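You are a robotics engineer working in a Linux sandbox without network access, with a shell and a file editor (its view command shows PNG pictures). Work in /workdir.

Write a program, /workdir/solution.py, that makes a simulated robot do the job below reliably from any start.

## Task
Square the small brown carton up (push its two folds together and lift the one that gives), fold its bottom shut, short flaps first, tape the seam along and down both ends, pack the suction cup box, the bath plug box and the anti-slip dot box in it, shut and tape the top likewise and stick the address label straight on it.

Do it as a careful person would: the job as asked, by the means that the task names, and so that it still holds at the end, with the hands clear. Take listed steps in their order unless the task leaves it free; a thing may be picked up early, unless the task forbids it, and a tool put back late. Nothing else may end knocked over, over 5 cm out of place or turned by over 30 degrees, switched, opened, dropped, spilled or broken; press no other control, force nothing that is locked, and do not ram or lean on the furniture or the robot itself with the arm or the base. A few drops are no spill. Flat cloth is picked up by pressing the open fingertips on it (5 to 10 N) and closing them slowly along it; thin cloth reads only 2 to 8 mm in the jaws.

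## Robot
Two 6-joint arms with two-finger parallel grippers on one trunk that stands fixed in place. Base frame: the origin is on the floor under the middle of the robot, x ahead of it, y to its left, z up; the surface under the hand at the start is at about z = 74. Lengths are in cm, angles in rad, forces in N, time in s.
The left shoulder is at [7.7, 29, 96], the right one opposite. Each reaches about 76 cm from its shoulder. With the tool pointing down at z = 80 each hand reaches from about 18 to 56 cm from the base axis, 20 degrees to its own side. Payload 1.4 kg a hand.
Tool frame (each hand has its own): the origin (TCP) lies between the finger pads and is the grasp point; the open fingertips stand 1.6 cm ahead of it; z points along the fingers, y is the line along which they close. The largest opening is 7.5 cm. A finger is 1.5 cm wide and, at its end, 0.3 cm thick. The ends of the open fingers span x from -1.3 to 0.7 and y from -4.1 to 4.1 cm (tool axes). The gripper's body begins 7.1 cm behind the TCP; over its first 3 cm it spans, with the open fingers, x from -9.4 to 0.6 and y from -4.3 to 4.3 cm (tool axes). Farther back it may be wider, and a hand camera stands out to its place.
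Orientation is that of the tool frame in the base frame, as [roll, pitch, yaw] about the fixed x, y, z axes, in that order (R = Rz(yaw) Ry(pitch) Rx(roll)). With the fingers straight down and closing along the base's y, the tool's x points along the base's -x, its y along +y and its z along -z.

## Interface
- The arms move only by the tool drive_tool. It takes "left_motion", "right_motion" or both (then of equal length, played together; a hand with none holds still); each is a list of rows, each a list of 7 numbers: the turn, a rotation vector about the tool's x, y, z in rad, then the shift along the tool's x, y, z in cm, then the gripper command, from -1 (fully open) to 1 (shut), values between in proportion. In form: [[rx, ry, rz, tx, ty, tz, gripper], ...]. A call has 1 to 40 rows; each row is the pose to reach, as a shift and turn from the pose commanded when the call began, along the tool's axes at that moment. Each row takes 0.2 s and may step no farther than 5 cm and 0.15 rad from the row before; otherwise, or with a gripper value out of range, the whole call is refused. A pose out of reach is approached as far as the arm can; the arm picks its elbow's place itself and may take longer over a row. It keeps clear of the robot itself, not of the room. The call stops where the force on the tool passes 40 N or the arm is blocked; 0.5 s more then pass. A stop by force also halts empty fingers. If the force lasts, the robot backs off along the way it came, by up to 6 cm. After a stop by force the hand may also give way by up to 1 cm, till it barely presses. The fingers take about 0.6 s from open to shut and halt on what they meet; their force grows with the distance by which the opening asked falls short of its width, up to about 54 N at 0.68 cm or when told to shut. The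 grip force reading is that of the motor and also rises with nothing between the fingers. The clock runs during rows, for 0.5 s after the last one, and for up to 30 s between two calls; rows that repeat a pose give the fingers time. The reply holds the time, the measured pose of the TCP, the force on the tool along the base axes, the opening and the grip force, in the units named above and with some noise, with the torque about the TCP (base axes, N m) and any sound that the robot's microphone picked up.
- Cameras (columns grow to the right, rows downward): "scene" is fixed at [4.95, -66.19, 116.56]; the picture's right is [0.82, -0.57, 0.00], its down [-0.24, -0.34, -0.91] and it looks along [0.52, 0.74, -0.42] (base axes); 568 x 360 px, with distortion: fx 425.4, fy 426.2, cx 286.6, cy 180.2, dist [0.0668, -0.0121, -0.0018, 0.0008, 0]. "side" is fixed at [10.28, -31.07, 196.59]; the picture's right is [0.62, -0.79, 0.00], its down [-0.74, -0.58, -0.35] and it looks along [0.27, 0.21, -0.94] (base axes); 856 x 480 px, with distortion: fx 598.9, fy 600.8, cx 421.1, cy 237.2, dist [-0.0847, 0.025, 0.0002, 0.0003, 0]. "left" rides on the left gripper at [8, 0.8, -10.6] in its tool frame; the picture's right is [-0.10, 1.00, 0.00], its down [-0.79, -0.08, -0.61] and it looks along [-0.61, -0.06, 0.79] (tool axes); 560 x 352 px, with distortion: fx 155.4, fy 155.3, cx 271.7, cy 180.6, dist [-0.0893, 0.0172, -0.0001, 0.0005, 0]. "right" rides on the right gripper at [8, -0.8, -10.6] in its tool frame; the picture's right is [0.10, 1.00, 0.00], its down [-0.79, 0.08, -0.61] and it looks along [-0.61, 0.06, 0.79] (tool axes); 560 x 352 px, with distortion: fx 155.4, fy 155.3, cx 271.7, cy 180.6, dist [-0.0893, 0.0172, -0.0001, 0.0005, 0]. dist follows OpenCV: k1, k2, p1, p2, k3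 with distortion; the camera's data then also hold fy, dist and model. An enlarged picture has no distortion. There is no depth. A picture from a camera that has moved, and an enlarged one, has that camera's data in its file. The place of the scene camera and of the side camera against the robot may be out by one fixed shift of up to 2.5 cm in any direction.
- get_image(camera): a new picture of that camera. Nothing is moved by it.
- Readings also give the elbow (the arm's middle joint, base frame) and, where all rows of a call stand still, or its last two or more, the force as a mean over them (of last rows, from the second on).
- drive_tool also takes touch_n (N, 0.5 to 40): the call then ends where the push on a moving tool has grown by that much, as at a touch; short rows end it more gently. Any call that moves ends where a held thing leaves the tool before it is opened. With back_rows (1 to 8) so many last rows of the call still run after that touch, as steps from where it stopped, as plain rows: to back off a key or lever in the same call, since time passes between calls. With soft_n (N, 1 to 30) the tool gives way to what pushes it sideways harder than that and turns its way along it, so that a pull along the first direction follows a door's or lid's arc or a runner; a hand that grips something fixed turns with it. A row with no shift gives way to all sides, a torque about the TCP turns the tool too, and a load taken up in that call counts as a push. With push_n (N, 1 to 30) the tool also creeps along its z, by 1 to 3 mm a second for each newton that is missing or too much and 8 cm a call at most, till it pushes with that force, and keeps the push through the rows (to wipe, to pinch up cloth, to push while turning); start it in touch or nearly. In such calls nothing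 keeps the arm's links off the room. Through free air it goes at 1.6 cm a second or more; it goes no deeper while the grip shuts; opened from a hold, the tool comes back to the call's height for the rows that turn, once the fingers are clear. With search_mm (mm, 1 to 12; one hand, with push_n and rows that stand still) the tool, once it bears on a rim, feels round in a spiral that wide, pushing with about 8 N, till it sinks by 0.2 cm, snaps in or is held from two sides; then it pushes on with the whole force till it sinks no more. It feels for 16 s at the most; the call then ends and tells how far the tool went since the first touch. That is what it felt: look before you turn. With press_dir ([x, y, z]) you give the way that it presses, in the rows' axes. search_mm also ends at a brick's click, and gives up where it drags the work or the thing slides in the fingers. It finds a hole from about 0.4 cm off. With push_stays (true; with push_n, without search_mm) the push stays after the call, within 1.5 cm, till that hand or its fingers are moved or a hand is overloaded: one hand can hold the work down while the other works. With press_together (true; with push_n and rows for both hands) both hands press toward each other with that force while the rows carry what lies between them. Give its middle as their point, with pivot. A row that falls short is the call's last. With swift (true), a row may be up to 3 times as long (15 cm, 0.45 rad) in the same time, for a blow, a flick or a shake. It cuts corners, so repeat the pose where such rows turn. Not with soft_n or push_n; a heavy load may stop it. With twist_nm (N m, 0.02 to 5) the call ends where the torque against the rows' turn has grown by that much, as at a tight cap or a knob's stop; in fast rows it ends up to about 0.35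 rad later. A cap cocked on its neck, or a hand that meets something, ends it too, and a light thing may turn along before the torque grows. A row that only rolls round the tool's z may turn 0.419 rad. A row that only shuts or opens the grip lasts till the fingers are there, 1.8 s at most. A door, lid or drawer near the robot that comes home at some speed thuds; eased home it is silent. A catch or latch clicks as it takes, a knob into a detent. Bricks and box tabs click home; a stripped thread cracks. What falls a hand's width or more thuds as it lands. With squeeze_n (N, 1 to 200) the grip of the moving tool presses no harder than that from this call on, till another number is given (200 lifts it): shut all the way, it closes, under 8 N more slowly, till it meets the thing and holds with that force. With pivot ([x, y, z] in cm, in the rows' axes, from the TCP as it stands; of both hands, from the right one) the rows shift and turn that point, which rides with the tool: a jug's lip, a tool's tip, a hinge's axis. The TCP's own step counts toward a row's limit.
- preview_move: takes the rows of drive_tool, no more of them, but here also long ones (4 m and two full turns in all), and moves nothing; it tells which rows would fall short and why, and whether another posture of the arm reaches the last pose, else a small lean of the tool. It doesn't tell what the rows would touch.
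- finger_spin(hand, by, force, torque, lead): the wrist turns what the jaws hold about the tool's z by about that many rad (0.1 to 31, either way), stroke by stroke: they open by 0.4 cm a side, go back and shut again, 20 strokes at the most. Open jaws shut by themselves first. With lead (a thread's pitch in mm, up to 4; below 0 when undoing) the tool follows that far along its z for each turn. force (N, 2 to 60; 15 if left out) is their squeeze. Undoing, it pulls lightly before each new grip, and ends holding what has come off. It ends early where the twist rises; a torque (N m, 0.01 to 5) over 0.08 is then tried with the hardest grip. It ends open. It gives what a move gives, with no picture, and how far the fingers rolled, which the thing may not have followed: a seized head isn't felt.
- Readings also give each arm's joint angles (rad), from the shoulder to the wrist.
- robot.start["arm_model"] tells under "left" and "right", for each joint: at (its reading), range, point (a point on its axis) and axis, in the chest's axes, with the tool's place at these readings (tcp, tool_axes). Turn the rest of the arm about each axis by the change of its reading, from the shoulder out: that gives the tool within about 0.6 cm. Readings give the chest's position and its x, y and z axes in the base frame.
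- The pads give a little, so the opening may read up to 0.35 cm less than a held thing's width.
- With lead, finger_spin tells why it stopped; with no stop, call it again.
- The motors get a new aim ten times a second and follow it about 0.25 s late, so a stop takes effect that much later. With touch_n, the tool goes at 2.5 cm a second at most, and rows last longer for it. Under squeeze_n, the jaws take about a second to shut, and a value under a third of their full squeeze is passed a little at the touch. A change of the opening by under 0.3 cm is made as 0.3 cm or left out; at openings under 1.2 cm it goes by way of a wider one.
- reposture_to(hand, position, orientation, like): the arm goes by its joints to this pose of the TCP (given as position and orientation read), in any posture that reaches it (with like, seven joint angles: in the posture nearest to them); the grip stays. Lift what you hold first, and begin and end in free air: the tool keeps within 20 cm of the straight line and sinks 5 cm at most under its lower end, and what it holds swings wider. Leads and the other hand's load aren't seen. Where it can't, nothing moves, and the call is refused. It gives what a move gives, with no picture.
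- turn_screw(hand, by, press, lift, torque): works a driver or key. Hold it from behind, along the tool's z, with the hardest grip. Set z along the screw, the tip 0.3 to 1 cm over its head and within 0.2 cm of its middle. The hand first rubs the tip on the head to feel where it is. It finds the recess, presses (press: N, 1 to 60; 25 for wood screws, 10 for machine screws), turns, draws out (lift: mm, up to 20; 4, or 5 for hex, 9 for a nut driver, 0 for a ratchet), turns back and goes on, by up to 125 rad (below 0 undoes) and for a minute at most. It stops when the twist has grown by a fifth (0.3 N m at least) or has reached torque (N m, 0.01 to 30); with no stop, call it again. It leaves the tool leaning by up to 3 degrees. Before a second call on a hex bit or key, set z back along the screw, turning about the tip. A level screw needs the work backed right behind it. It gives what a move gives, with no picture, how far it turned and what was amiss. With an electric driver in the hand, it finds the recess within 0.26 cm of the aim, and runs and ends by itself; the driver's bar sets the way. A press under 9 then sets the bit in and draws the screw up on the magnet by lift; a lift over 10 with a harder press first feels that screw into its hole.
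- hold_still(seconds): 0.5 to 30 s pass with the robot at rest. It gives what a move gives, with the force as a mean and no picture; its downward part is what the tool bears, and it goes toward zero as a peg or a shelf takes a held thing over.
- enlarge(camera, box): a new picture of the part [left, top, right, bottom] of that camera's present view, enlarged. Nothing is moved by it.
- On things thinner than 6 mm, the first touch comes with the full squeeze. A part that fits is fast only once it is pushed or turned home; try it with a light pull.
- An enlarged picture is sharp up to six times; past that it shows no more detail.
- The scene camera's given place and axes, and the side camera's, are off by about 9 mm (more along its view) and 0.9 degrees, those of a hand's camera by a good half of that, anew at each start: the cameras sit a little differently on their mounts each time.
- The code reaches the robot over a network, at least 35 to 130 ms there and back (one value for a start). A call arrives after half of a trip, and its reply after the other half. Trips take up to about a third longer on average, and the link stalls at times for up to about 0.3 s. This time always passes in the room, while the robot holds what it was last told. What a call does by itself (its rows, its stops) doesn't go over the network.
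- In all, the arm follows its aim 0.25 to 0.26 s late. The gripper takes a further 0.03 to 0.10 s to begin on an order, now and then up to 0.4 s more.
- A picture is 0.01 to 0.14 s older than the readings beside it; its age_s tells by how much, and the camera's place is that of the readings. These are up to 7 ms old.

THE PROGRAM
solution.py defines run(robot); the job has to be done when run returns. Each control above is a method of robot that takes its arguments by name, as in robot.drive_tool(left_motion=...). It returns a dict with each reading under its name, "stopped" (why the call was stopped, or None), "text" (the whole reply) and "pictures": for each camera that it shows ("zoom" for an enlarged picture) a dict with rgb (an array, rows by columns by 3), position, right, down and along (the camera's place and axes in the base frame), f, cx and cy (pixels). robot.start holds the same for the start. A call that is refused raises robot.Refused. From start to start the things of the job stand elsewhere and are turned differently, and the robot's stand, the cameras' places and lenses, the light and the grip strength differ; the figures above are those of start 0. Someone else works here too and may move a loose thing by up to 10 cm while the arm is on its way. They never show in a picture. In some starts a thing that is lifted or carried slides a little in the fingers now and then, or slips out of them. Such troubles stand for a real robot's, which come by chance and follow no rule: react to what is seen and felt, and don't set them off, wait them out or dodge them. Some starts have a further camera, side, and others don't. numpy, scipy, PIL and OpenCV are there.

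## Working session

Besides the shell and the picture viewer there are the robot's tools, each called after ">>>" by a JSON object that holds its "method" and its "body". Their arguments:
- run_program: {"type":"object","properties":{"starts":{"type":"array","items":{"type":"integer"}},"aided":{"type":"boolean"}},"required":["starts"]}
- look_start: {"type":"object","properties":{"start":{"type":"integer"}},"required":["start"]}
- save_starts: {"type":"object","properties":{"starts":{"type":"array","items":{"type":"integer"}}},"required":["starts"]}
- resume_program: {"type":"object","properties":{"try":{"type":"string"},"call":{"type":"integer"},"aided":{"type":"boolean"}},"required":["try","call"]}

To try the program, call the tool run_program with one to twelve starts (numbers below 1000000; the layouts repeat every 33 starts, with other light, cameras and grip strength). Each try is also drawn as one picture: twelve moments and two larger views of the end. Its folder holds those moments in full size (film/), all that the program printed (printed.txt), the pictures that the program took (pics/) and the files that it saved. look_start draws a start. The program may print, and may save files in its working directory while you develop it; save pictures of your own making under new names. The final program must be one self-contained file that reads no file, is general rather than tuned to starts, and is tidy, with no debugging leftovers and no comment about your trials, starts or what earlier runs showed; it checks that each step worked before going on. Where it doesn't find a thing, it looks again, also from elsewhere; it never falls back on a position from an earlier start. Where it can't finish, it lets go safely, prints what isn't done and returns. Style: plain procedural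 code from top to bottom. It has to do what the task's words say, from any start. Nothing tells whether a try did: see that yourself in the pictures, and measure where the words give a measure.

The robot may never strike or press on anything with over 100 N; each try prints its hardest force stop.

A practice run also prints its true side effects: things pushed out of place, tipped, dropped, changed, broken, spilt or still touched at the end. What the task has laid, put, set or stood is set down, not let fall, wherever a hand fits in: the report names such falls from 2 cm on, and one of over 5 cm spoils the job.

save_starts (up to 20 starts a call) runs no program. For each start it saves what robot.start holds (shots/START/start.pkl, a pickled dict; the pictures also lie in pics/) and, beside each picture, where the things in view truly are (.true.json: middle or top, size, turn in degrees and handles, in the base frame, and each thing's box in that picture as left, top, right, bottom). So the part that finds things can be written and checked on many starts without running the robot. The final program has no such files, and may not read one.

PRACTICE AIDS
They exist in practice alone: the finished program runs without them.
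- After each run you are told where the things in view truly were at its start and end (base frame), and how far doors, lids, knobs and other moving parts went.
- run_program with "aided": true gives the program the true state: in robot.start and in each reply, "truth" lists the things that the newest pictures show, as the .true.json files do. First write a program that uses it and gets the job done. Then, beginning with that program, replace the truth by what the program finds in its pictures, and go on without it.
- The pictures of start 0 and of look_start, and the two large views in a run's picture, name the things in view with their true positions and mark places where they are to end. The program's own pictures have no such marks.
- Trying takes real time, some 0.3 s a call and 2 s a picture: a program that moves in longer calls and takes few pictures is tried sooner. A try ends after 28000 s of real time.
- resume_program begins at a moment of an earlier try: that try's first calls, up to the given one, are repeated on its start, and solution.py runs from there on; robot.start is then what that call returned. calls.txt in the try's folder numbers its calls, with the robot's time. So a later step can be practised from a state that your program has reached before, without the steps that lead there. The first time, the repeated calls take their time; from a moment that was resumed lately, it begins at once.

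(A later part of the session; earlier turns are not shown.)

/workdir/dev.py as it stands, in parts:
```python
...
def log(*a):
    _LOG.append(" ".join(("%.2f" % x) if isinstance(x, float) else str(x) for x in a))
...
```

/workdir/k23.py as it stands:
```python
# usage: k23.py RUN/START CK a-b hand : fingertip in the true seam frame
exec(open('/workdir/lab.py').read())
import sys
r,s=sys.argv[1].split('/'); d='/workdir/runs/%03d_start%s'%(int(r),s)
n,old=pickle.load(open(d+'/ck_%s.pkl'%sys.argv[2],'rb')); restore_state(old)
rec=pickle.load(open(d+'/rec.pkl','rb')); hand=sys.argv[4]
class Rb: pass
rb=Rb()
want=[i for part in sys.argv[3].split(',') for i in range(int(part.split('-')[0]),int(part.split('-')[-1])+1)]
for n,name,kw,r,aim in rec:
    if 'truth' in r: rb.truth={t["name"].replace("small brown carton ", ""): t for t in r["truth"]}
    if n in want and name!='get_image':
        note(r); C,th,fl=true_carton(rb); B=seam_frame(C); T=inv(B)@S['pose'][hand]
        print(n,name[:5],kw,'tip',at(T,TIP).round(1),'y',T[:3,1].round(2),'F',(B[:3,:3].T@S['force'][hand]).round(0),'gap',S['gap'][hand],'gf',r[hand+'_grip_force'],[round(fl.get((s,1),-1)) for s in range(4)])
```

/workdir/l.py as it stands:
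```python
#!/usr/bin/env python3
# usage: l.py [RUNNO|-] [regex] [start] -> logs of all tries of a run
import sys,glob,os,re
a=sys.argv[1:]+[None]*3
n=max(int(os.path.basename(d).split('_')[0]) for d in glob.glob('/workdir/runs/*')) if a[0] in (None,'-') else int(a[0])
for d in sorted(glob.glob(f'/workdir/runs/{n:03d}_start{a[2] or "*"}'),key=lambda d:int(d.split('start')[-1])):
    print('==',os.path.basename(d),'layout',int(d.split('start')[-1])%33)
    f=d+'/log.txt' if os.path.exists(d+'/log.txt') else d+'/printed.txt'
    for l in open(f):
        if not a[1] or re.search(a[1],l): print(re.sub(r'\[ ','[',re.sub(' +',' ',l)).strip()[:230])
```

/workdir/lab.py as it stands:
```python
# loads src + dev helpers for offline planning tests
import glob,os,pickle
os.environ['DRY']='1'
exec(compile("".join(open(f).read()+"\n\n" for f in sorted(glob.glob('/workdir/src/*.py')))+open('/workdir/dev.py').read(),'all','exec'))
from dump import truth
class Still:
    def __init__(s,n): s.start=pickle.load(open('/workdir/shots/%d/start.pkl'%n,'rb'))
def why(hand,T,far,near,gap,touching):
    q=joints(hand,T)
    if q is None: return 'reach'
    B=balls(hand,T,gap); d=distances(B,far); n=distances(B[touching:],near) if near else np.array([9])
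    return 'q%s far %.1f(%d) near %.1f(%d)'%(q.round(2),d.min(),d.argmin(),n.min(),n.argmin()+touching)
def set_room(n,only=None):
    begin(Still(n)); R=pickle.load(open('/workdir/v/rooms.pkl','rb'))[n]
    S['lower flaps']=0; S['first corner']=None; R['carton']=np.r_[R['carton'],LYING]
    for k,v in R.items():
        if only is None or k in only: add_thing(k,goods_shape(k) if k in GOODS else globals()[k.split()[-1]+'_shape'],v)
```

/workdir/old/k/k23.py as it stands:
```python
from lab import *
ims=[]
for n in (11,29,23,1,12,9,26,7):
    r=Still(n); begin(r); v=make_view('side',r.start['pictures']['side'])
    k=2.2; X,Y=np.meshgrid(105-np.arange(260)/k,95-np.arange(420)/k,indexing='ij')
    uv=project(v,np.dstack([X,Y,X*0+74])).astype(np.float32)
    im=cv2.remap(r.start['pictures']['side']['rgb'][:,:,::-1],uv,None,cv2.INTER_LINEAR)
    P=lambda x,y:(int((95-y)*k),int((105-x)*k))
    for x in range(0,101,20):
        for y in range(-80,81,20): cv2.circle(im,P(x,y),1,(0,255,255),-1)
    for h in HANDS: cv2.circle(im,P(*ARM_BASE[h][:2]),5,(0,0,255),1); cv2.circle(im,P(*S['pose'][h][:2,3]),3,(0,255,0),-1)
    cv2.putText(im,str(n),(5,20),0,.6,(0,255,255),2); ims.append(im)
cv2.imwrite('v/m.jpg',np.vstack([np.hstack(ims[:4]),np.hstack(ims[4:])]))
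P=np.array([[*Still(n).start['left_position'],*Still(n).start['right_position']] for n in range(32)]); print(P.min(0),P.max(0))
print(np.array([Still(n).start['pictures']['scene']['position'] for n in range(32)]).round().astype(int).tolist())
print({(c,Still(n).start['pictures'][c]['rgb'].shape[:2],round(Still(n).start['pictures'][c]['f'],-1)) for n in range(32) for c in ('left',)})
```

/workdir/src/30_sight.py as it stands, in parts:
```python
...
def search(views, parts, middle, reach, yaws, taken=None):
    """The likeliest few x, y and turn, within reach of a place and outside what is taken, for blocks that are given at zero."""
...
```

```bash
cd /workdir && export OMP_NUM_THREADS=1 && ./l.py 074 . 233 | grep -v "^flap" | cut -c1-200 | sed -n '/==== 9/,$p' | head -70
```

```text
! ==== 9 fold the short top flaps t821 ck s9 call 379
! short 1.08 (-3.5, -1, 0, 0, 0) (-3.5, -1, 12, 10, 10)
pinched wall 93 | ? -1 149 144 | [42. 19.5 79.2] yaw 15 tip 0
#394 t848 L p[35.9 28.3 81.7] e[0.2 -0.4 0.3] a1.0 F[0 1 1] g2.5 R p[40.7 8.9 80.6] e[0. 1.2 0.8] a3.0 F[-1 -2 5] g3.8
! ==== 10 fold the long top flaps t851 ck s10 call 396
! places 10 [50. 10. 64.] 1.9 [50. 8. 58.] 1.1
! pinch 3.8 left [0, 0, -15, 1] 0 [50. 10. 64.]
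#406 t872 pinched L p[49.2 21.9 89.8] e[0. 0.1 -0.2] a0.5 F[0 0 2] g0.3
#407 t876 set L p[52.9 17.1 90. ] e[-0.2 0.1 -0.5] a0.9 F[3 -1 1] g0.3
wall 93 | -0 -1 88 86 | [49.8 9.9 79.3] yaw 64 tip 0
#412 see carton [49.7 9.9] [64. 93. -2. -2. 90. 90. 0.] err [-0.1 -0. ] [0 0 -1 -1 2 5] s81 n267 d0.13 [75, 75]
#416 see carton [49.7 9.9] [63. 94. -2. -2. 90. 90. 0.] err [-0.1 -0. ] [-1 1 -1 -1 2 5] s83 n242 d0.16 [76, 75]
! long 0.73 (1, 35, -30) (-1, 30, 0)
pressed wall 92 | 90 59 90 90 | [49.8 9.7 79.2] yaw 64 tip 0
#447 see carton [49.8 9.8] [64. 94. 53. 61. 90. 90. 0.] err [0. 0.1] [0 2 -1 28 2 3] s80 n216 d0.12 [72, 71, 64]
! ==== 11 tape the top t928 ck s11 call 447
#447 see carton [49.8 9.8] [64. 94. 53. 61. 90. 90. 0.] err [0. 0.1] [0 2 0 28 2 3] s80 n215 d0.12
#454 t946 gripped R p[61.4 -21.2 75.9] e[-0.1 -0. -0.5] a0.6 F[2 -1 2] g2.2
! straddle (8, 30, 1) 1.20
#458 see carton [49.9 9.5] [64. 93. 53. 61. 90. 90. 0.] err [0.1 -0.1] [0 1 0 28 2 3] s89 n123 d0.15
straddle at [9.04 -0.54 0.47]
#462 see carton [48.1 9. ] [78. 93. 91. 90. 90. 90. 0.] err [-0.5 0.1] [1 1 34 49 1 2] s76 n101 d0.19 [63, 61, 62]
!! FAILED tape the top a pose is out of the right arm's reach
#473 see carton [48.7 9. ] [77. 93. 50. 40. 90. 90. 0.] err [-0.1 0.1] [0 1 1 -1 2 2] s77 n226 d0.16 [58, 48, 54, 64, 70, 57, 47]
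! places 10 [50. 10. 64.] 1.9 [52. 8. 64.] 1.3
! slide 1.5 [49. 9. 77.] [1. 1. -13.] [0, 1]
#482 see carton [49.5 10. ] [73. 92. 47. 38. 90. 90. 0.] err [0.3 0. ] [0 0 -3 -3 2 2] s86 n137 d0.14 [75, 74]
! places 10 [50. 10. 64.] 1.9 [52. 8. 64.] 1.3
! slide 1.5 [50. 10. 73.] [0. 0. -9.] [0, 1]
#491 see carton [49.6 10.1] [73. 91. 47. 37. 90. 90. 0.] err [0.3 0.1] [0 0 -2 -4 2 2] s86 n139 d0.12 [75, 75]
! places 10 [50. 10. 64.] 1.9 [52. 8. 64.] 1.3
! slide 1.5 [50. 10. 73.] [0. -0. -9.] [0, 1]
#500 see carton [49.6 10.1] [73. 91. 47. 37. 90. 90. 0.] err [0.3 0. ] [0 -1 -2 -4 2 2] s87 n140 d0.12 [76, 76]
! places 10 [50. 10. 64.] 1.9 [52. 8. 64.] 1.3
! slide 1.5 [50. 10. 73.] [0. -0. -9.] [0, 1]
#509 see carton [49.6 10.2] [73. 91. 47. 37. 90. 90. 0.] err [0.3 0. ] [0 -1 -2 -3 2 2] s85 n139 d0.12 [74, 74]
!! FAILED tape the top the carton does not stand within reach
#516 see carton [49.3 10.2] [73. 92. 50. 40. 90. 90. 0.] err [0. 0.1] [0 0 1 -1 2 2] s77 n245 d0.15 [70, 44, 48, 62, 70, 61, 31]
! places 10 [50. 10. 64.] 1.9 [52. 8. 64.] 1.3
! slide 1.5 [49. 10. 73.] [1. -0. -9.] [0, 1]
#525 see carton [49.5 10.1] [73. 92. 47. 37. 90. 90. 0.] err [0.3 0. ] [0 0 -2 -3 2 2] s84 n131 d0.13 [72, 73]
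! places 10 [50. 10. 64.] 1.9 [52. 8. 64.] 1.3
! slide 1.5 [50. 10. 73.] [0. -0. -9.] [0, 1]
#534 see carton [49.6 10.2] [73. 91. 47. 37. 90. 90. 0.] err [0.3 0.1] [0 0 -2 -3 2 2] s85 n130 d0.12 [73, 72]
! places 10 [50. 10. 64.] 1.9 [52. 8. 64.] 1.3
! slide 1.5 [50. 10. 73.] [0. -0. -9.] [0, 1]
#543 see carton [49.6 10.2] [73. 91. 47. 37. 90. 90. 0.] err [0.3 0. ] [0 -1 -2 -4 2 2] s85 n136 d0.12 [74, 74]
! places 10 [50. 10. 64.] 1.9 [52. 8. 64.] 1.3
! slide 1.5 [50. 10. 73.] [0. -0. -9.] [0, 1]
#552 see carton [49.6 10.2] [74. 91. 47. 37. 90. 90. 0.] err [0.3 0. ] [0 -1 -2 -4 2 2] s84 n130 d0.12 [72, 73]
!! FAILED tape the top the carton does not stand within reach
#559 see carton [49.4 10.3] [73. 92. 50. 40. 90. 90. 0.] err [0. 0.1] [0 0 1 -1 2 2] s76 n240 d0.15 [70, 45, 50, 66, 72, 59, 27]
! places 10 [50. 10. 64.] 1.9 [52. 8. 64.] 1.3
! slide 1.5 [49. 10. 73.] [1. -0. -9.] [0, 1]
#568 see carton [49.6 10.2] [73. 92. 47. 37. 90. 90. 0.] err [0.2 0.1] [0 0 -2 -4 2 2] s86 n132 d0.13 [74, 74]
! places 10 [50. 10. 64.] 1.9 [52. 8. 64.] 1.3
! slide 1.5 [50. 10. 73.] [0. -0. -9.] [0, 1]
#577 see carton [49.6 10.2] [74. 91. 47. 37. 90. 90. 0.] err [0.2 0. ] [0 -1 -2 -4 2 2] s85 n133 d0.12 [73, 74]
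! places 10 [50. 10. 64.] 1.9 [52. 8. 64.] 1.3
! slide 1.5 [50. 10. 74.] [0. -0. -10.] [0, 1]
#586 see carton [49.6 10.2] [73. 91. 47. 37. 90. 90. 0.] err [0.3 0.1] [0 -1 -2 -4 2 2] s86 n131 d0.12 [74, 74]
! places 10 [50. 10. 64.] 1.9 [52. 8. 64.] 1.3
! slide 1.5 [50. 10. 73.] [0. -0. -9.] [0, 1]
#595 see carton [49.6 10.3] [73. 91. 47. 37. 90. 90. 0.] err [0.3 0. ] [0 -1 -2 -3 2 2] s86 n133 d0.12 [74, 74]
!! FAILED tape the top the carton does not stand within reach
#602 see carton [49.4 10.3] [73. 92. 50. 40. 90. 90. 0.] err [0.1 0. ] [0 0 1 -1 2 2] s78 n241 d0.15 [71, 44, 50, 64, 73, 59, 26]
! LEFT ['tape the top']
real time 2338 s, calls 602, sim 1254 s
```

```bash
cd /workdir && cat src/50_turn.py
```

```text
# ---------------------------------------------------------------- turning the carton
# A place is x, y and turn; places to choose from come with a liking each.

PROPPED = -126  # tilted so far, the carton leans on the left fingers by its own weight


def carried(C, theta, place, t):
    """The carton at the share t of its way from C to standing at a place."""
    lying = C[2, 2] < 0.5
    x, y = C[:2, 3] + (place[:2] - C[:2, 3]) * np.interp(t, (0.05, 0.75), (0, 1))
    yaw = np.interp(t, (0.1, 0.85), (wrap(yaw_of(C[:3, 1]) - 90), place[2]))
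    hover = np.interp(t, (0, 0.15, 0.9, 1), (0, 1.8, 1.8, -0.2) if lying else (0, 0.4, 0.4, 0))
    return resting((x, y, yaw), np.interp(t, (0.05, 0.9), (LYING * lying, STANDING)), theta, hover)


def carton_clearance(C, theta, others):
    """How far the carton's outline stays from other things."""
    corners = at(C, carton_corners(theta))
    points = np.vstack([np.linspace(corners[i], corners[j], 9) for i, j in EDGES])
    return distances(np.column_stack([points, np.zeros(len(points))]), others).min()


def flap_grip(C, theta, grip, bend, bent=True, back=0.0):
    """Tool pose that pinches a flap which is bent outward by `bend`, or is about to be."""
    side, along, slant, sign = grip
    hinge, axis, out, normal, _ = flap(side, theta, -bend)
    z = axis * sin(slant) - out * cos(slant)
    return C @ tool(hinge + axis * along + (out if bent else UP) * 5.8 - z * back, z, cross(sign * normal, z))


def plan_pinch(C, theta, places):
    """The worth, hand, grip, bend and place of the best way to carry the carton by a flap to one of some places, or else toward them."""
    far, others, best, lying = fixtures(), fixtures("table"), (-9.0,), C[2, 2] < 0.5
    here = vec(*C[:2, 3], wrap(yaw_of(C[:3, 1]) - 90))
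    halfway = [here + off for off in product((0, -5, 5), (0, -7, 7), (0, -20, 20)) if over_table(C[:3, 3] + (*off[:2], 0)) > 7]
    halfway = [(place, -0.3 - np.linalg.norm((place - places[0][0]) / vec(1, 1, 4)) / 30) for place in halfway]
    near = {side: carton_blocks(np.eye(4), theta, without=side) for side in (FAR, NEAR)}
    stops = [(place, min(2.0, min(carton_clearance(B, theta, others) for B in frames) + 0.5), liking, frames) for place, liking in places + halfway
             for frames in [[carried(C, theta, place, t) for t in (1, 0.9, 0.7, 0.45, 0.25)]]]

    def spare(hand, B, grip, gap, *bending):
        return margin(hand, flap_grip(B, theta, grip, *bending), far, packed([(B @ T, half) for T, half, _ in near[grip[0]]]), gap, 0)

    for hand, *grip in product(HANDS, (FAR,) if lying else (FAR, NEAR), (0, -3.5, 3.5), (0, -15, 15, -30, 30, -45, 45), (1, -1)):
        for bend in (15, 25, 35, 45) if lying else (0,):
            worth = min(2.0, spare(hand, C, grip, 6.0, bend, False), spare(hand, C, grip, 6.0, bend, False, 4) + 0.5, spare(hand, C, grip, 0.4, bend))
            if worth > 0.6:
                break
        for place, clearance, liking, frames in stops:
            least, bonus = min(worth, clearance), liking - bend / 40 - (grip[2] / 55) ** 2
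            for B in frames:
                if least >= 0.3 and least + bonus > best[0]:
                    least = min(least, spare(hand, B, grip, 0.4, 0))
            if least >= 0.3 and least + bonus > best[0]:
                best = least + bonus, hand, grip, bend, place
    return best


def pinch_room(C, places):
    """How well the carton could be carried on from C."""
    return plan_pinch(C, 90, [(place, 0) for place, _ in places[:6]])[0] + 1.2 if places else -9.0


def carry_by_flap(robot, places):
    """Take the carton by a flap and stand it at one of some places."""
    plan = plan_pinch(*carton(), places)
    if len(plan) == 1:
        raise Failed("no flap to carry the carton by is in reach")
    _, hand, grip, bend, place = plan
    log("! pinch %.1f" % plan[0], *plan[1:])  #DEV
    clear_away(robot, [bulk(carried(*carton(), place, t), carton()[1]) for t in (0.25, 0.45, 0.7, 1)])
    make_way(robot, hand, *[flap_grip(carried(*carton(), place, t), carton()[1], grip, 0) for t in (0.25, 0.7, 1)])
    travel(robot, hand, flap_grip(*carton(), grip, bend, False, 4), gap_command(6))
    confirm(robot, "carton")
    (C, theta), unmoved = carton(), numbers_of("carton").copy()
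    move(robot, hand, flap_grip(C, theta, grip, bend, False))
    drive(robot, {hand: line(S["aim"][hand], flap_grip(C, theta, grip, bend), least=5)}, {hand: SHUT})
    state(robot, "pinched", [hand])  #DEV
    if S["gap"][hand] > 0.12:
        poses = [flap_grip(carried(C, theta, place, t), theta, grip, bend * max(0, 1 - 4 * t)) for t in np.linspace(0.05, 1, 20)]
        move(robot, hand, *[bearing(hand, T, UP) for T in poses], cm=2, rad=0.1)
        state(robot, "set", [hand]); carton_state(robot)  #DEV
    set_grip(robot, hand, gap_command(2.0))
    set_grip(robot, hand, gap_command(6.0))
    numbers_of("carton")[[0, 1, 2, TILT]] = *place, STANDING
    look(robot, "carton", [unmoved], free=())
    withdraw(robot, hand)
    look(robot, "carton", [unmoved])


def slide_carton(robot, places):
    """Slide the standing carton between the fingertips of both hands toward one of some places."""
    here, theta, far, plans = numbers_of("carton").copy(), carton()[1], fixtures(), []
    way = max(places, key=lambda pair: pair[1] - np.linalg.norm((pair[0] - here[PLACE]) / vec(1, 1, 3)) / 20)[0] - here[PLACE]
    way *= 30 / max(30, abs(way[2]))
    near = [packed(carton_shape(carton_but(PLACE, here[PLACE] + way * t))) for t in (0, 1)]

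    def poke(hand, side, R, t, off=0.0, force=0.0):
        C, (middle, _, normal, _, _) = resting(here[PLACE] + way * t, STANDING, theta), wall(side, theta)
        T = tip_at(at(C, middle + normal * (0.5 + off)), R)
        return bearing(hand, T, -C[:3, :3] @ normal * force) if force else T

    def worth(hand, side, R):
        return min(1.5, *[margin(hand, poke(hand, side, R, t, off), far, near[t]) for t, off in product((0, 1), (0, 2.5))]) - R[2, 2]

    for who in [sides_for(*carton(), pair) for pair in ((FAR, NEAR), (LEFT, RIGHT))]:
        holds = [(hand, side, max(leanings(60), key=lambda R: worth(hand, side, R))) for hand, side in who.items()]
        plans.append((min(worth(*hold) + hold[2][2, 2] for hold in holds), holds))
    spare, holds = max(plans, key=lambda plan: plan[0])
    log("! slide %.1f" % spare, here[PLACE].round(), way.round(), [hold[1] for hold in holds])  #DEV
    if spare < 0:
        raise Failed("the carton's walls are out of reach")
    clear_away(robot, [bulk(resting(here[PLACE] + way * t, STANDING, theta), theta) for t in (0.5, 1)])
    travel_both(robot, {hold[0]: poke(*hold, 0, 2.5) for hold in holds}, dict.fromkeys(HANDS, SHUT))
    confirm(robot, "carton")
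    keys = [(0, 0, 0)] + [(t, 0, 5) for t in np.linspace(0, 1, 9)] + [(1, 0, 0), (1, 2.5, 0)]
    move_both(robot, *[[poke(*hold, *key) for key in keys] for hold in holds], cm=1.0)
    numbers_of("carton")[PLACE] = here[PLACE] + way
    look(robot, "carton", [here])


def toppled(place, t):
    """The carton at the share t of its way from upside down to propped at a place; at 2 it lies."""
    numbers = numbers_of("carton")
    return resting(numbers[PLACE] + (place - numbers[PLACE]) * min(1.0, 2 * t), np.interp(t, (0.4, 1, 2), (UPSIDE_DOWN, PROPPED, LYING)), numbers[THETA])


def wall_touch(hand, hold, place, t, off=0.0):
    """The shut fingers in the middle of a hand's long wall, and the way to push."""
    C, sign = toppled(place, t), -1 if hand == "left" else 1
    swing, lean = np.add(hold[1], np.subtract(hold[2], hold[1]) * min(1.0, 2 * t))
    level = sign * cross(C[:3, 1], UP) * cos(swing) - C[:3, 1] * sin(swing)
    return tool(at(C, (sign * (WIDE / 2 + CARD + 0.3 + off), 0, 0)), level * cos(lean) - UP * sin(lean), hold[0] * cross(level, UP), TIP), -sign * C[:3, 0]


def letting_down(hold, place):
    """The left hand's poses as it lowers the carton's edge and slides out from under it."""
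    T, push = wall_touch("left", hold, place, 1)
    low = shifted(T, UP * (TABLE + 1.0 - at(T, TIP)[2]))
    return low, shifted(low, -unit(push * vec(1, 1, 0)) * 7)


def plan_toppling(places, next_places):
    """The worth, holds and place of the best way to lay the carton down between both hands, from where it can go on to the next places."""
    theta, far, others, best = carton()[1], fixtures(), fixtures("table"), (-9.0,)
    for place, liking in sorted(places, key=lambda pair: -pair[1]):
        worth, holds = min(1.5, min(carton_clearance(toppled(place, t), theta, others) for t in (0.25, 0.5, 1, 2))), {}
        if worth + liking <= best[0] or worth <= 0:
            continue
        near = {t: packed(carton_blocks(toppled(place, t), theta)) for t in (0, 0.25, 0.5, 1)}
        for hand in HANDS:
            def spare(hold, *stops):
                return min(margin(hand, wall_touch(hand, hold, place, t, off)[0], far, near[t], 0.0, FINGERS) for t, off in stops)

            options = [(-9.0, None)]
            for sign in (1, -1) if worth > 0 and worth + liking > best[0] else ():
                firsts = sorted((min(2.0, spare((sign, aim, aim), (0, 3), (0, 0))) - abs(aim[0]) / 200, aim) for aim in product(range(-60, 61, 20), (15, 30, 45, 60)))
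                for last in product((0, 20, -20, 40), (35, 42) if hand == "left" else (30, 45, 60)):
                    least = spare((sign, last, last), (0.5, 0), (1, 0), (1, 3 * (hand == "right")))
                    if hand == "left":
                        least = min([least] + [margin(hand, T, far) + 0.8 for T in letting_down((sign, last, last), place)])
                    options += [(min(start, least, spare((sign, first, last), (0.25, 0))) - abs(last[0]) / 100, (sign, first, last)) for start, first in firsts[-3:] if least > 0]
            worth, holds[hand] = min(worth, max(options)[0]), max(options)[1]
        for turn_off in (0, 8):
            if worth > 0 and worth + liking > best[0]:
                worth = min(worth, pinch_room(toppled(place + (0, 0, turn_off), 2), next_places) + 0.5)
        if worth > 0 and worth + liking > best[0]:
            best = worth + liking, holds, place
    return best


def topple_carton(robot, next_places):
    """Tip the carton over between both hands and let it down on the left fingers, so that it lies on a long wall."""
    here = numbers_of("carton")[PLACE]
    places = [vec(here[0] + x, here[1] + y, yaw) for x, y, yaw in product(range(-9, 7, 3), range(-10, 16, 5), range(15, 91, 15))]
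    plan = plan_toppling([(place, -abs(place[2] - 55) / 70 - np.hypot(*(place - here)[:2]) / 25) for place in places if over_table(place) > 9], next_places)
    if len(plan) == 1:
        raise Failed("no way to turn the carton over is in reach")
    _, holds, place = plan
    log("! topple %.1f" % plan[0], *holds.values(), place.round())  #DEV

    def guide(steps, **options):
        touches = {hand: [(wall_touch(hand, holds[hand], place, t), force) for t, force in steps] for hand in HANDS}
        move_both(robot, *[[bearing(hand, T, push * force) for (T, push), force in touches[hand]] for hand in HANDS], **options)
        carton_state(robot, "guide %.2f" % steps[-1][0])  #DEV

    clear_away(robot, [bulk(toppled(place, t), carton()[1]) for t in (0.25, 0.5, 1, 2)] + [cube for T in letting_down(holds["left"], place) for cube in cubes(balls("left", T))])
    travel_both(robot, {hand: wall_touch(hand, holds[hand], place, 0, 3)[0] for hand in HANDS}, dict.fromkeys(HANDS, SHUT))
    confirm(robot, "carton")
    guide([(0, 0), (0, 5)], cm=1)
    guide([(t, 5) for t in np.linspace(0.05, 0.5, 10)], cm=1.5, rad=0.08)
    guide([(t, 5) for t in np.linspace(0.55, 1, 10)] + [(1, 0)], cm=1.2, rad=0.08)
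    move(robot, "right", wall_touch("right", holds["right"], place, 1, 4)[0])
    move(robot, "left", *letting_down(holds["left"], place), cm=0.7)
    numbers_of("carton")[[0, 1, 2, TILT]] = *place, LYING
    look(robot, "carton", [carton_but(TILT, UPSIDE_DOWN)])
```

```bash
cd /workdir && export OMP_NUM_THREADS=1 && ./l.py 074 . 232 | cut -c1-200 | sed -n '/==== 10/,$p' | grep -v "^flap [1-7]" | head -110
```

```text
! ==== 10 fold the long top flaps t1069 ck s10 call 531
! places 10 [48. 8. 58.] 2.0 [46. 8. 64.] 1.8
! pinch 3.9 left [1, 0, -15, -1] 0 [48. 8. 58.]
#543 t1088 pinched L p[37.6 12.6 89.9] e[0. 0. -0.2] a0.3 F[1 0 1] g0.3
#544 t1093 set L p[44.2 1.5 90.1] e[-0.1 0.2 -0.3] a0.7 F[5 -3 6] g0.3
wall 93 | -9 -1 88 85 | [48.6 8. 79.2] yaw 57 tip 0
#550 see carton [48.4 8. ] [57. 93. -7. 1. 90. 90. 0.] err [-0.2 -0. ] [0 0 1 2 2 5] s91 n259 d0.10 [84, 86]
#555 see carton [48.5 7.9] [57. 94. -9. -3. 90. 90. -0.] err [-0.1 -0.1] [0 1 -1 -2 2 5] s88 n243 d0.13 [81, 82]
! long 0.80 (1, 35, -30) (-1, 30, 0)
flap 84: 77 59 89 88 lag [0.6 1.5] F [7.9 16. ] [-0.1 -0.5]
flap 84: 78 59 89 89 lag [0.4 2. ] F [8.6 16. ] [-0.1 -0.5]
flap 84: 81 59 89 89 lag [0.2 2.2] F [9. 16.] [-0.1 -0.5]
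flap 84: 83 59 89 89 lag [0.2 2.2] F [9. 16.] [-0.1 -0.5]
flap 94: 90 58 90 90 lag [0.3 2.3] F [9.3 16. ] [-0.1 -0.5]
flap 94: 90 58 90 90 lag [0.3 2.4] F [9.7 16. ] [-0.1 -0.5]
flap 94: 90 58 90 90 lag [0.3 2.5] F [10.1 16. ] [-0.1 -0.5]
flap 94: 90 58 90 90 lag [0.3 2.6] F [10.4 16. ] [-0.1 -0.5]
flap 96: 90 58 90 90 lag [0.4 2.6] F [11. 16.] [-0.1 -0.5]
flap 96: 90 58 90 90 lag [0.4 2.6] F [11.6 16. ] [-0.1 -0.5]
flap 96: 90 58 90 90 lag [0.4 2.7] F [12.2 16. ] [-0.1 -0.5]
flap 96: 90 58 90 90 lag [0.4 2.7] F [12.7 16. ] [-0.1 -0.5]
pressed wall 92 | 90 58 90 90 | [48.4 7.5 79.2] yaw 58 tip 0
#588 see carton [48.4 7.7] [58. 93. 53. 33. 90. 90. 0.] err [-0. 0.1] [0 2 0 0 2 3] s87 n263 d0.07 [80, 81, 68]
!! FAILED fold the long top flaps the long flaps do not stay half shut
#596 see carton [48.3 7.7] [58. 93. 53. 33. 90. 90. -0.] err [-0.1 0.1] [0 1 0 0 2 3] s86 n324 d0.07 [81, 65, 67, 78, 81, 68, 30]
! long 0.80 (1, 35, -30) (-1, 30, 0)
flap 84: 90 48 90 90 lag [0.2 2.9] F [8.9 16. ] [-0.7 -3.1]
flap 84: 90 48 90 90 lag [0.3 2.9] F [9.1 16. ] [-0.7 -3.1]
flap 84: 90 48 90 90 lag [0.2 2.9] F [9.2 16. ] [-0.7 -3.1]
flap 84: 90 49 90 90 lag [0.2 2.9] F [9.4 16. ] [-0.7 -3.1]
flap 94: 90 48 90 90 lag [0.2 3.6] F [9.4 16. ] [-0.7 -3.1]
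flap 94: 90 48 90 90 lag [0.2 3.6] F [9.6 16. ] [-0.7 -3.1]
flap 94: 90 49 90 90 lag [0.2 3.6] F [9.6 16. ] [-0.7 -3.1]
flap 94: 90 49 90 90 lag [0.2 3.6] F [9.7 16. ] [-0.7 -3.1]
flap 96: 90 49 90 90 lag [0.3 3.7] F [9.8 16. ] [-0.7 -3.1]
flap 96: 90 49 90 90 lag [0.2 3.7] F [9.9 16. ] [-0.7 -3.1]
#626 drive_tool stopped in row 1 (right hand): the force on the tool passed its limit at 40 N (the readings are from after the stop); the commanded pose is now the measured one
flap 96: 75 44 89 88 lag [1.3 4.9] F [12.4 16. ] [-0.7 -3.1]
#627 drive_tool stopped in row 12 (right hand): the force on the tool passed its limit at 70 N (the readings are from after the stop); the commanded pose is now the measured one
flap 96: 73 73 89 89 lag [1.8 4.1] F [15.4 16. ] [-0.7 -3.1]
pressed wall 92 | 73 72 89 89 | [47.6 4.7 79.2] yaw 57 tip 0
#633 see carton [48. 5.4] [57. 93. 53. 45. 90. 90. -0.] err [-0. 0.2] [-1 1 0 -1 2 2] s89 n260 d0.07 [82, 82, 64]
! ==== 11 tape the top t1218 ck s11 call 633
#644 t1237 gripped R p[59.2 -22.8 75.9] e[-0.2 -0.1 -0.4] a0.3 F[3 0 0] g2.2
! straddle (8, 30, 1) 1.20
straddle at [8.86 -0.01 -0.04]
#655 see carton [48.2 5.2] [58. 93. 90. 91. 90. 90. -0.] err [0.2 -0.1] [1 1 0 1 0 0] s88 n120 d0.13 [75, 69, 64]
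#659 see in hand [0.1 0.9] [0.4 0.3 0. -0.3] s67 n115 d0.83 ck ready90 call 659
#660 roll [-13.5 -5. 0. 0. 0. ] -> [-13.1 0.3 -5.7] 1 gun [0.1 -0. -0.2]
#661 drive_tool heard: rip, snap, rip
#661 roll [-12.5 -4.3 0. 7. 0. ] -> [-11.3 0.5 -5. ] 2 gun [-0.5 0.1 0. ]
#662 roll [-12.5 -2.8 0. 6.5 0. ] -> [-11.4 0.6 -3.9] 2 gun [-0.4 0.1 -0.1]
#663 drive_tool heard: rip
#663 roll [-12.5 0.1 0. 3. 0. ] -> [-11.7 0.3 -0.5] 2 gun [-0.1 0.1 -0.1]
#664 roll [-12.5 0.7 0. 2.8 0. ] -> [-11.7 0.3 -0.1] 2 gun [-0.1 0. -0.2]
#665 roll [-12.5 0.7 0. 2.8 0.7] -> [-11.2 -0.1 0.7] 2 gun [-0.1 0. -0.1]
#666 drive_tool heard: rip, rip
#666 roll [-3. 1.2 0. 2. -7. ] -> [-11. 2.6 -2.5] -8 gun [-0.7 0.1 -0. ]
#667 roll [-16. 0. 0. 0. 0.] -> [-16. 0.2 0.5] -1 gun [0.2 -0.2 -0. ]
#668 drive_tool heard: snap
#668 roll [-16. 6. 0. 0. 0.] -> [-16.2 0.1 6.4] -1 gun [0.3 -0.2 -0.1]
!! FAILED tape the top the roller does not get over the edge
#681 see carton [47.9 5.4] [57. 93. 90. 90. 90. 90. -0.] err [-0.1 0.1] [0 2 0 0 0 0] s92 n300 d0.09 [81, 54, 68, 68, 81, 85, 28]
#689 t1332 gripped R p[59.1 -22.7 76.2] e[-0.1 -0.1 -0.2] a0.3 F[1 -1 6] g2.2
! straddle (8, 30, 1) 1.20
straddle at [10.57 -0.32 -0.3 ]
#700 see carton [48.2 4.7] [60. 92. 89. 93. 90. 90. -0.] err [0.2 -0.2] [1 1 -1 2 0 0] s82 n116 d0.13 [69, 66, 60]
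#704 see in hand [0.2 0.8] [0.6 0.4 0. -0. ] s66 n118 d0.83 ck ready90 call 704
#705 roll [-13.5 -5. 0. 0. 0. ] -> [-13. 0.2 -5.7] 1 gun [0.1 0.1 -0.1]
#706 drive_tool heard: rip
#706 roll [-12.5 -4.3 0. 7. 0. ] -> [-11.3 0.5 -5.1] 2 gun [-0.5 0.3 0. ]
#707 drive_tool heard: snap, rip
#707 roll [-12.5 -2.8 0. 6.5 0. ] -> [-11.4 0.6 -4.2] 3 gun [-0.4 0.2 0.1]
#708 drive_tool heard: rip
#708 roll [-12.5 0.4 0. 3. 0. ] -> [-11.7 0.3 -0.2] 2 gun [-0.1 0.1 -0.1]
#709 roll [-12.5 1. 0. 2.8 0. ] -> [-11.5 0.4 0.3] 2 gun [-0.1 0.1 0.1]
#710 roll [-12.5 1. 0. 2.8 0.7] -> [-10.6 -0. 1.2] 3 gun [-0.1 0.2 0. ]
#711 drive_tool heard: rip, rip
#711 roll [-3. 1.2 0. 2. -7. ] -> [-1.2 -0.1 1.1] 2 gun [-0.1 0.1 0.3]
#716 drive_tool heard: rip, rip, rip, rip
#716 roll [8. 1.2 -48. 0. -7. ] -> [7.6 0.3 1. ] -48 gun [0. -0. -0.2]
#717 drive_tool heard: rip
#717 roll [11.5 1.2 -48. 0. -4. ] -> [11.2 0.3 1.2] -49 gun [0.2 -0.1 -0.3]
#718 roll [12. 1.2 -48. 0. -4. ] -> [11.7 0.3 1.2] -48 gun [0.1 -0. -0.3]
#719 roll [12. 1.2 -48. 1. -4. ] -> [14.1 0.2 -0.5] -44 gun [0.1 -0. -0.4]
#721 drive_tool heard: rip
#721 roll [12.5 -3.5 -48. -6. -1. ] -> [12.6 0.2 -3.5] -48 gun [0.7 -0. -0.4]
#722 drive_tool heard: rip
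#722 roll [12.5 -5. -48. -6. 0. ] -> [12.6 -0.2 -4.6] -48 gun [0.7 -0.1 -0.4]
#724 roll [13. -5. -48. 0. 0.] -> [13.4 -0.5 -4.6] -47 gun [0. 0. -0.5]
#725 roll [19.5 -5. -18. 0. 0. ] -> [19.6 0.4 -4.9] -18 gun [0. 0.1 -0.3]
#726 drive_tool heard: snap
#726 roll [19.5 6. -10. 0. 0. ] -> [19.6 0.3 5.7] -10 gun [0.3 0.1 -0.4]
#735 see carton [48. 4.8] [59. 92. 89. 90. 90. 90. -0.] err [0.1 0. ] [0 1 -1 -1 0 0] s84 n136 d0.11 [73, 65, 65, 75]
!! FAILED tape the top the tape does not hold the seam
#743 see carton [47.9 4.9] [59. 93. 90. 90. 90. 90. -0.] err [-0.1 0.1] [0 2 0 0 0 0] s85 n304 d0.09 [79, 53, 60, 65, 73, 79, 39]
#753 t1454 gripped R p[59. -23. 76.2] e[-0.1 -0. -0.1] a0.2 F[1 -1 3] g2.2
! straddle (8, 30, 1) 1.20
straddle at [10.59 -0.42 -0.39]
#765 see carton [48.2 4.2] [62. 93. 91. 95. 90. 90. -0.] err [0.2 -0.1] [1 1 1 4 0 0] s80 n126 d0.15 [69, 67, 64]
#769 see in hand [0.1 0. ] [0.6 0.4 0. -0. ] s68 n101 d0.78 ck ready90 call 769
#770 roll [-13.5 -5. 0. 0. 0. ] -> [-13.2 0.4 -5.6] 1 gun [0.1 0.2 -0. ]
#771 drive_tool heard: rip
#771 roll [-12.5 -4.4 0. 7. 0. ] -> [-11.3 0.6 -5.2] 3 gun [-0.5 0.4 0.1]
#772 drive_tool heard: snap, rip
#772 roll [-12.5 -2.8 0. 6.5 0. ] -> [-11.4 0.6 -3.8] 2 gun [-0.3 0.3 -0. ]
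#773 drive_tool heard: rip
#773 roll [-12.5 -0. 0. 3. 0. ] -> [-11.7 0.1 -0.3] 2 gun [-0.2 0.3 -0.1]
#774 roll [-12.5 0.6 0. 2.8 0. ] -> [-11.8 0.2 -0.2] 2 gun [-0.1 0.3 -0.1]
#775 roll [-12.5 0.6 0. 2.8 0.7] -> [-11.1 -0. 0.7] 2 gun [-0. 0.3 -0. ]
```

```bash
cd /workdir && export OMP_NUM_THREADS=1 && sed -n '482,492p' runs/074_start233/calls.txt; python k23.py 74/233 s11 483-489 right; python k23.py 74/233 s11 483-489 left; ls runs/074_start233/pics | grep -E "^(48[5-9]|49[0-3]).*png"; grep -h "slide" -A3 runs/0[67]*/log.txt | grep -E "! slide|see carton" | cut -c1-110 | head -30
```

```text
482 1011.8 s get_image
483 1020.0 s drive_tool
484 1020.8 s drive_tool
485 1020.9 s get_image
486 1021.0 s get_image
487 1021.1 s get_image
488 1027.0 s drive_tool
489 1027.1 s get_image
490 1027.2 s get_image
491 1027.4 s get_image
492 1035.3 s drive_tool
483 drive {} tip [-0.4 10.5 -5.1] y [-0.66 -0.61  0.44] F [2. 2. 2.] gap 0.0 gf 40.0 [49, 41, 88, 88]
484 drive {} tip [-0.4 10.5 -5.1] y [-0.66 -0.61  0.44] F [1. 0. 1.] gap 0.0 gf 39.8 [49, 41, 88, 88]
488 drive {} tip [ 1.  10.5 -5.5] y [-0.66 -0.62  0.43] F [-3. -1. -1.] gap 0.0 gf 40.4 [49, 41, 88, 88]
483 drive {} tip [ -2.1 -10.9  -5.3] y [ 0.95 -0.18 -0.25] F [3. 1. 1.] gap 0.0 gf 43.9 [49, 41, 88, 88]
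484 drive {} tip [  0.4 -10.8  -6.2] y [ 0.96 -0.17 -0.23] F [-4. -1. -2.] gap 0.0 gf 45.1 [49, 41, 88, 88]
488 drive {} tip [ -2.3 -10.9  -5.1] y [ 0.95 -0.17 -0.25] F [ 5.  1. -0.] gap 0.0 gf 44.1 [49, 41, 88, 88]
485_left.png
488_scene.png
489_left.png
! slide 1.4 [ 43. -10.  49.] [ -5.  12. -24.] [2, 3]
#151 see carton [38.3  2. ] [29. 87. 52. 51. 98. 98. -0.] err [0.1 0.4] [0 0 0 0 1 0] s83 n316 d0.07 [77, 77]
! slide 1.4 [38.  2. 29.] [ 2. -8. 17.] [2, 3]
#162 see carton [40.2 -5.2] [50. 89. 52. 51. 97. 97.  0.] err [0.  0.3] [ 0  1  0  0  0 -1] s88 n297 d0.06 [82
! slide 1.5 [43. -8. 66.] [ -1.  -2. -14.] [0, 1]
#494 see carton [41.9 -9.6] [59. 91. 31. 50. 90. 90. -0.] err [0.1 0.1] [ 0  0 -3 -2  1  3] s92 n153 d0.12 [81
! slide 1.5 [39. -3. 55.] [ 3. -3. -3.] [0, 1]
#610 see carton [37.9  1.7] [41. 90. 50. 58. 90. 90. -0.] err [-0.5  0.4] [ 0  0 48 57 23 23] s57 n201 d0.11
#618 see carton [38.1  1.2] [41. 90.  2.  1. 90. 90. -0.] err [-0.2  0. ] [ 0  0  0  0 23 23] s93 n397 d0.09 [
! slide 0.9 [26. 21. 12.] [ 14. -22.  30.] [2, 3]
! slide 0.9 [26. 21. 12.] [ 14. -22.  30.] [2, 3]
! slide 1.5 [ 41. -22.  25.] [-3. 10.  3.] [2, 3]
#553 see carton [ 41.2 -22.4] [25. 89. 51.  4. 90. 90. -0.] err [-0.2  0. ] [ 0  1 40  0 12  0] s56 n133 d0.09
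#558 see carton [ 37.6 -11.9] [29. 89. 57.  3. 90. 90. -0.] err [-0.2  0. ] [-1  1 46  0 12  0] s70 n165 d0.08
! slide 1.5 [ 38. -12.  29.] [ 0. -0. -1.] [2, 3]
#569 see carton [ 37.5 -11.6] [30. 89. 58.  3. 90. 90. -0.] err [-0.1  0. ] [-1  1 48  0 12  0] s78 n198 d0.08
! slide 1.5 [ 37. -12.  30.] [ 1. -0. -2.] [2, 3]
#575 see carton [ 37.4 -11.7] [30. 89. 59.  3. 90. 90.  0.] err [-0.2  0. ] [ 0  1 48  0 12  0] s72 n176 d0.08
#580 see carton [ 37.5 -11.5] [30. 89. 58.  3. 90. 90.  0.] err [-0.2  0. ] [-1  1 48  0 12  0] s78 n204 d0.08
! slide 1.5 [ 38. -11.  30.] [ 0. -1. -2.] [2, 3]
#591 see carton [ 37.6 -11.4] [30. 89. 57.  3. 90. 90.  0.] err [-0.2  0.1] [-1  1 47  0 12  0] s82 n200 d0.08
#599 see carton [ 37.5 -11.5] [30. 89. 11.  3. 90. 90.  0.] err [-0.2 -0. ] [-1  1  0  1 12  0] s94 n330 d0.08
! slide 1.5 [49.  9. 77.] [  1.   1. -13.] [0, 1]
#482 see carton [49.5 10. ] [73. 92. 47. 38. 90. 90.  0.] err [0.3 0. ] [ 0  0 -3 -3  2  2] s86 n137 d0.14 [75
! slide 1.5 [50. 10. 73.] [ 0.  0. -9.] [0, 1]
#491 see carton [49.6 10.1] [73. 91. 47. 37. 90. 90.  0.] err [0.3 0.1] [ 0  0 -2 -4  2  2] s86 n139 d0.12 [75
! slide 1.5 [50. 10. 73.] [ 0. -0. -9.] [0, 1]
#500 see carton [49.6 10.1] [73. 91. 47. 37. 90. 90.  0.] err [0.3 0. ] [ 0 -1 -2 -4  2  2] s87 n140 d0.12 [76
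! slide 1.5 [50. 10. 73.] [ 0. -0. -9.] [0, 1]
#509 see carton [49.6 10.2] [73. 91. 47. 37. 90. 90.  0.] err [0.3 0. ] [ 0 -1 -2 -3  2  2] s85 n139 d0.12 [74
```

```bash
cd /workdir && cat > k48.py <<'E'
import glob,re
for d in sorted(glob.glob('runs/0[67]*_start*')):
    try: T=open(d+'/log.txt').read()
    except: continue
    o=[]
    for part in T.split('ck ready')[1:]:
        L=part.split('\n'); s=''; cur=''
        for l in L:
            if 'heard' in l: cur=''.join(w.strip()[0] for w in l.split('heard:')[1].split(','))
            m=re.search(r'roll +\[(.*?)\] -> \[(.*?)\] *(-?\d+)',l)
            if m:
                k=[float(x) for x in m[1].split()]
                if k[0]>-12 or k[0]<-15: 
                    s+=' '+('STUCK' if float(m[2].split()[0])<-8 else 'ok'); break
                s+=(cur or '.')+'|'; cur=''; last=m[2].split()+[m[3]]
        o.append(s+' '+' '.join(last))
    if o: print(d[5:].replace('_start','/'),' ;  '.join(o))
E
python k48.py | tail -48
```

```text
063/103 .|r|r|.| ok -8.9 -0.1 2.1 4
063/105 .|r|r|.| ok -8.9 0. 2. 4
064/103 .|rsr|rr|.| ok -8.5 -0. 1.6 6
068/135 .|r|r|.|.|r| ok -10.9 -0.6 1.4 2
068/145 .|.|.|.|.|.|.|.| STUCK -11.9 -0.6 1.4 0
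069/132 .|r|r|.|.|.| ok -10.5 -0.6 1.3 2
070/135 .|r|r|.|.|.| ok -10.6 -0.6 1.5 2
070/139 .|r|r|.|.|.| ok -11. -0.5 1.1 3
070/142 .|r|r|.|.|.| ok -11.4 -0.4 1. 1 ;  .|r|r|.|.|.| ok -11.8 -0.4 0.8 1
070/145 .|r|r|.|.|.| ok -11.6 -0.5 1. 1 ;  .|rsr|r|.|.|.| ok -11.7 -0.4 0.8 1
070/146 .|.|r|.|.|.|.|.|.|.| STUCK -12. -1. 2.5 -1 ;  .|.|.| STUCK -11.9 0.2 -2.2 3
070/147 .|r|r|.|.|.| ok -10.5 -0.9 1.3 3 ;  .|r|r|.|.|.| ok -11.6 -0.5 0.9 1 ;  .|r|r|.|.|.| ok -11.5 -0.7 1. 1 ;  .|r|r|.|.|.| ok -11.5 -0.5 1. 1
070/148 .|r|r|.|.|.| ok -11.5 -0.6 1.1 1
070/149 .|r|r|.|.| ok -12. -0.4 0.8 1 ;  .|r|r|.|.|.| ok -11.7 -0.4 0.8 1 ;  .|r|r|.|.|.| ok -11.5 -0.5 0.9 1 ;  .|r|r|.|.|.| ok -11.4 -0.5 1. 1
071/168 .|r|r|.|.|r| ok -11. -0.5 1.2 2 ;  .|r|r|.|.|.| ok -11.7 -0.6 1. 1
071/169 .|.|r|.|.|.|.|.| ok -11. -0.8 1.5 1 ;  .|.|r|.|.|.|.| ok -11.6 -0.6 1.1 0 ;  .|r|r|.|.|.| ok -11.7 -0.4 0.8 1
071/171 .|r|r|.|.|.| ok -11.7 -0.5 1. 0 ;  .|r|r|.|.|.| ok -12. -0.4 0.9 0
071/172 .|r|r|.|.|r| ok -10.8 -0.6 1.3 2 ;  .|.|.| STUCK -11.6 0.4 -1.7 1 ;  .|.|.| STUCK -12.6 0.1 -1.3 -1
071/173 .|r|r|.|.|.| ok -11.5 -0.6 1. 1 ;  .|rsrsr|sr|.|.|.| ok -12. -0.5 0.9 1 ;  .|r|r|.|.|.| ok -11.9 -0.5 1. 1
071/177 .|r|r|.|.|.| ok -11.1 -0.6 1.2 1
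071/179 .|r|r|.|.|.| ok -11.5 -0.4 0.9 1
071/183 .|r|.|.|.|.|.|.|.| ok -9.9 -1. 2.4 2
073/209 .|r|r|.|.|.| ok -10.5 -0.3 1. 3 ;  .|r|r|.|.|r| ok -10.9 -0.4 0.9 2 ;  .|r|rr|.|.|.| ok -10.5 -0.4 0.9 3 ;  .|r|r|.|.|.| ok -10.6 -0.4 0.9 3
073/212 .|r|r|.|.|r| ok -11.8 -0.4 1.2 1
073/217 .|r|r|.|.|.| ok -11.4 -0.6 1. 1
073/219 .|r|r|.|.|.|.| ok -10.3 -0.4 1.3 3 ;  .|.|r|.|.|.| ok -11.2 -0.3 0.9 2
073/220 .|r|r|.|.|.| ok -10.4 -0.4 1. 2 ;  .|rsr|r|.|.|.| ok -12. -0.6 0.8 1
073/222 .|r|r|.|.|.| ok -11.5 -0.5 1. 1 ;  .|r|r|.|.|.| ok -11.8 -0.7 0.9 1
073/223 .|r|r|.|.|.| ok -10.7 -0.6 1.2 2 ;  .|r|r|.|r|.| ok -11.4 -0.6 0.9 1
073/224 .|r|r|.|.|.| ok -10.7 -0.5 1.2 2 ;  .|r|r|.|.|.| ok -11.7 -0.7 1. 0
073/225 .|r|r|.|.|.| ok -10.6 -0.7 1.2 3 ;  .|r|.|.|.|.| ok -11.6 -0.6 1.1 1
073/226 .|r|r|.|.|.| ok -11.3 -0.6 1.4 2 ;  .|r|r|.|.|.| ok -10.8 -0.6 1.2 2
073/228 .|r|r|.|.|.| ok -11.4 -0.4 1.2 1 ;  .|rsr|r|.|.|.| ok -11.5 -0.6 1. 1
073/229 .|r|r|.|.|.| ok -11.2 -0.6 1.2 2 ;  .|rsr|r|.|.|.|r| ok -11.3 -0.6 1.1 2
074/232 .|.|r|r|.|.| ok -10.3 -0.2 1.3 3 ;  .|rsr|.|r|.|.| STUCK -11.2 -0.1 0.7 2 ;  .|r|sr|r|.|.| ok -10.6 -0. 1.2 3 ;  .|r|sr|r|.|.| ok -11.1 -0. 0.7 2 ;  .|r|sr|r|.|.| ok -11. -0.1 0.8 3
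074/233 .|.|r|r|.|.|.| ok -9.6 -0.2 1.5 4
074/240 .|.|r|r|.|.|.|.| ok -9.9 -0.6 1.6 3 ;  .|r|r|r|.|.|.| ok -11.6 -0.4 0.8 1
074/245 .|r|.|r|.|.|r|.| ok -10.9 -0.7 1.5 2
074/248 .|r|r|r|.|.| ok -11.7 -0.3 1.1 1 ;  .|rsr|r|r|.|.|.|.| ok -11.8 -0.6 0.8 1
074/254 .|r|.|r|.|.|.| ok -9.7 -0.4 1.5 4
```

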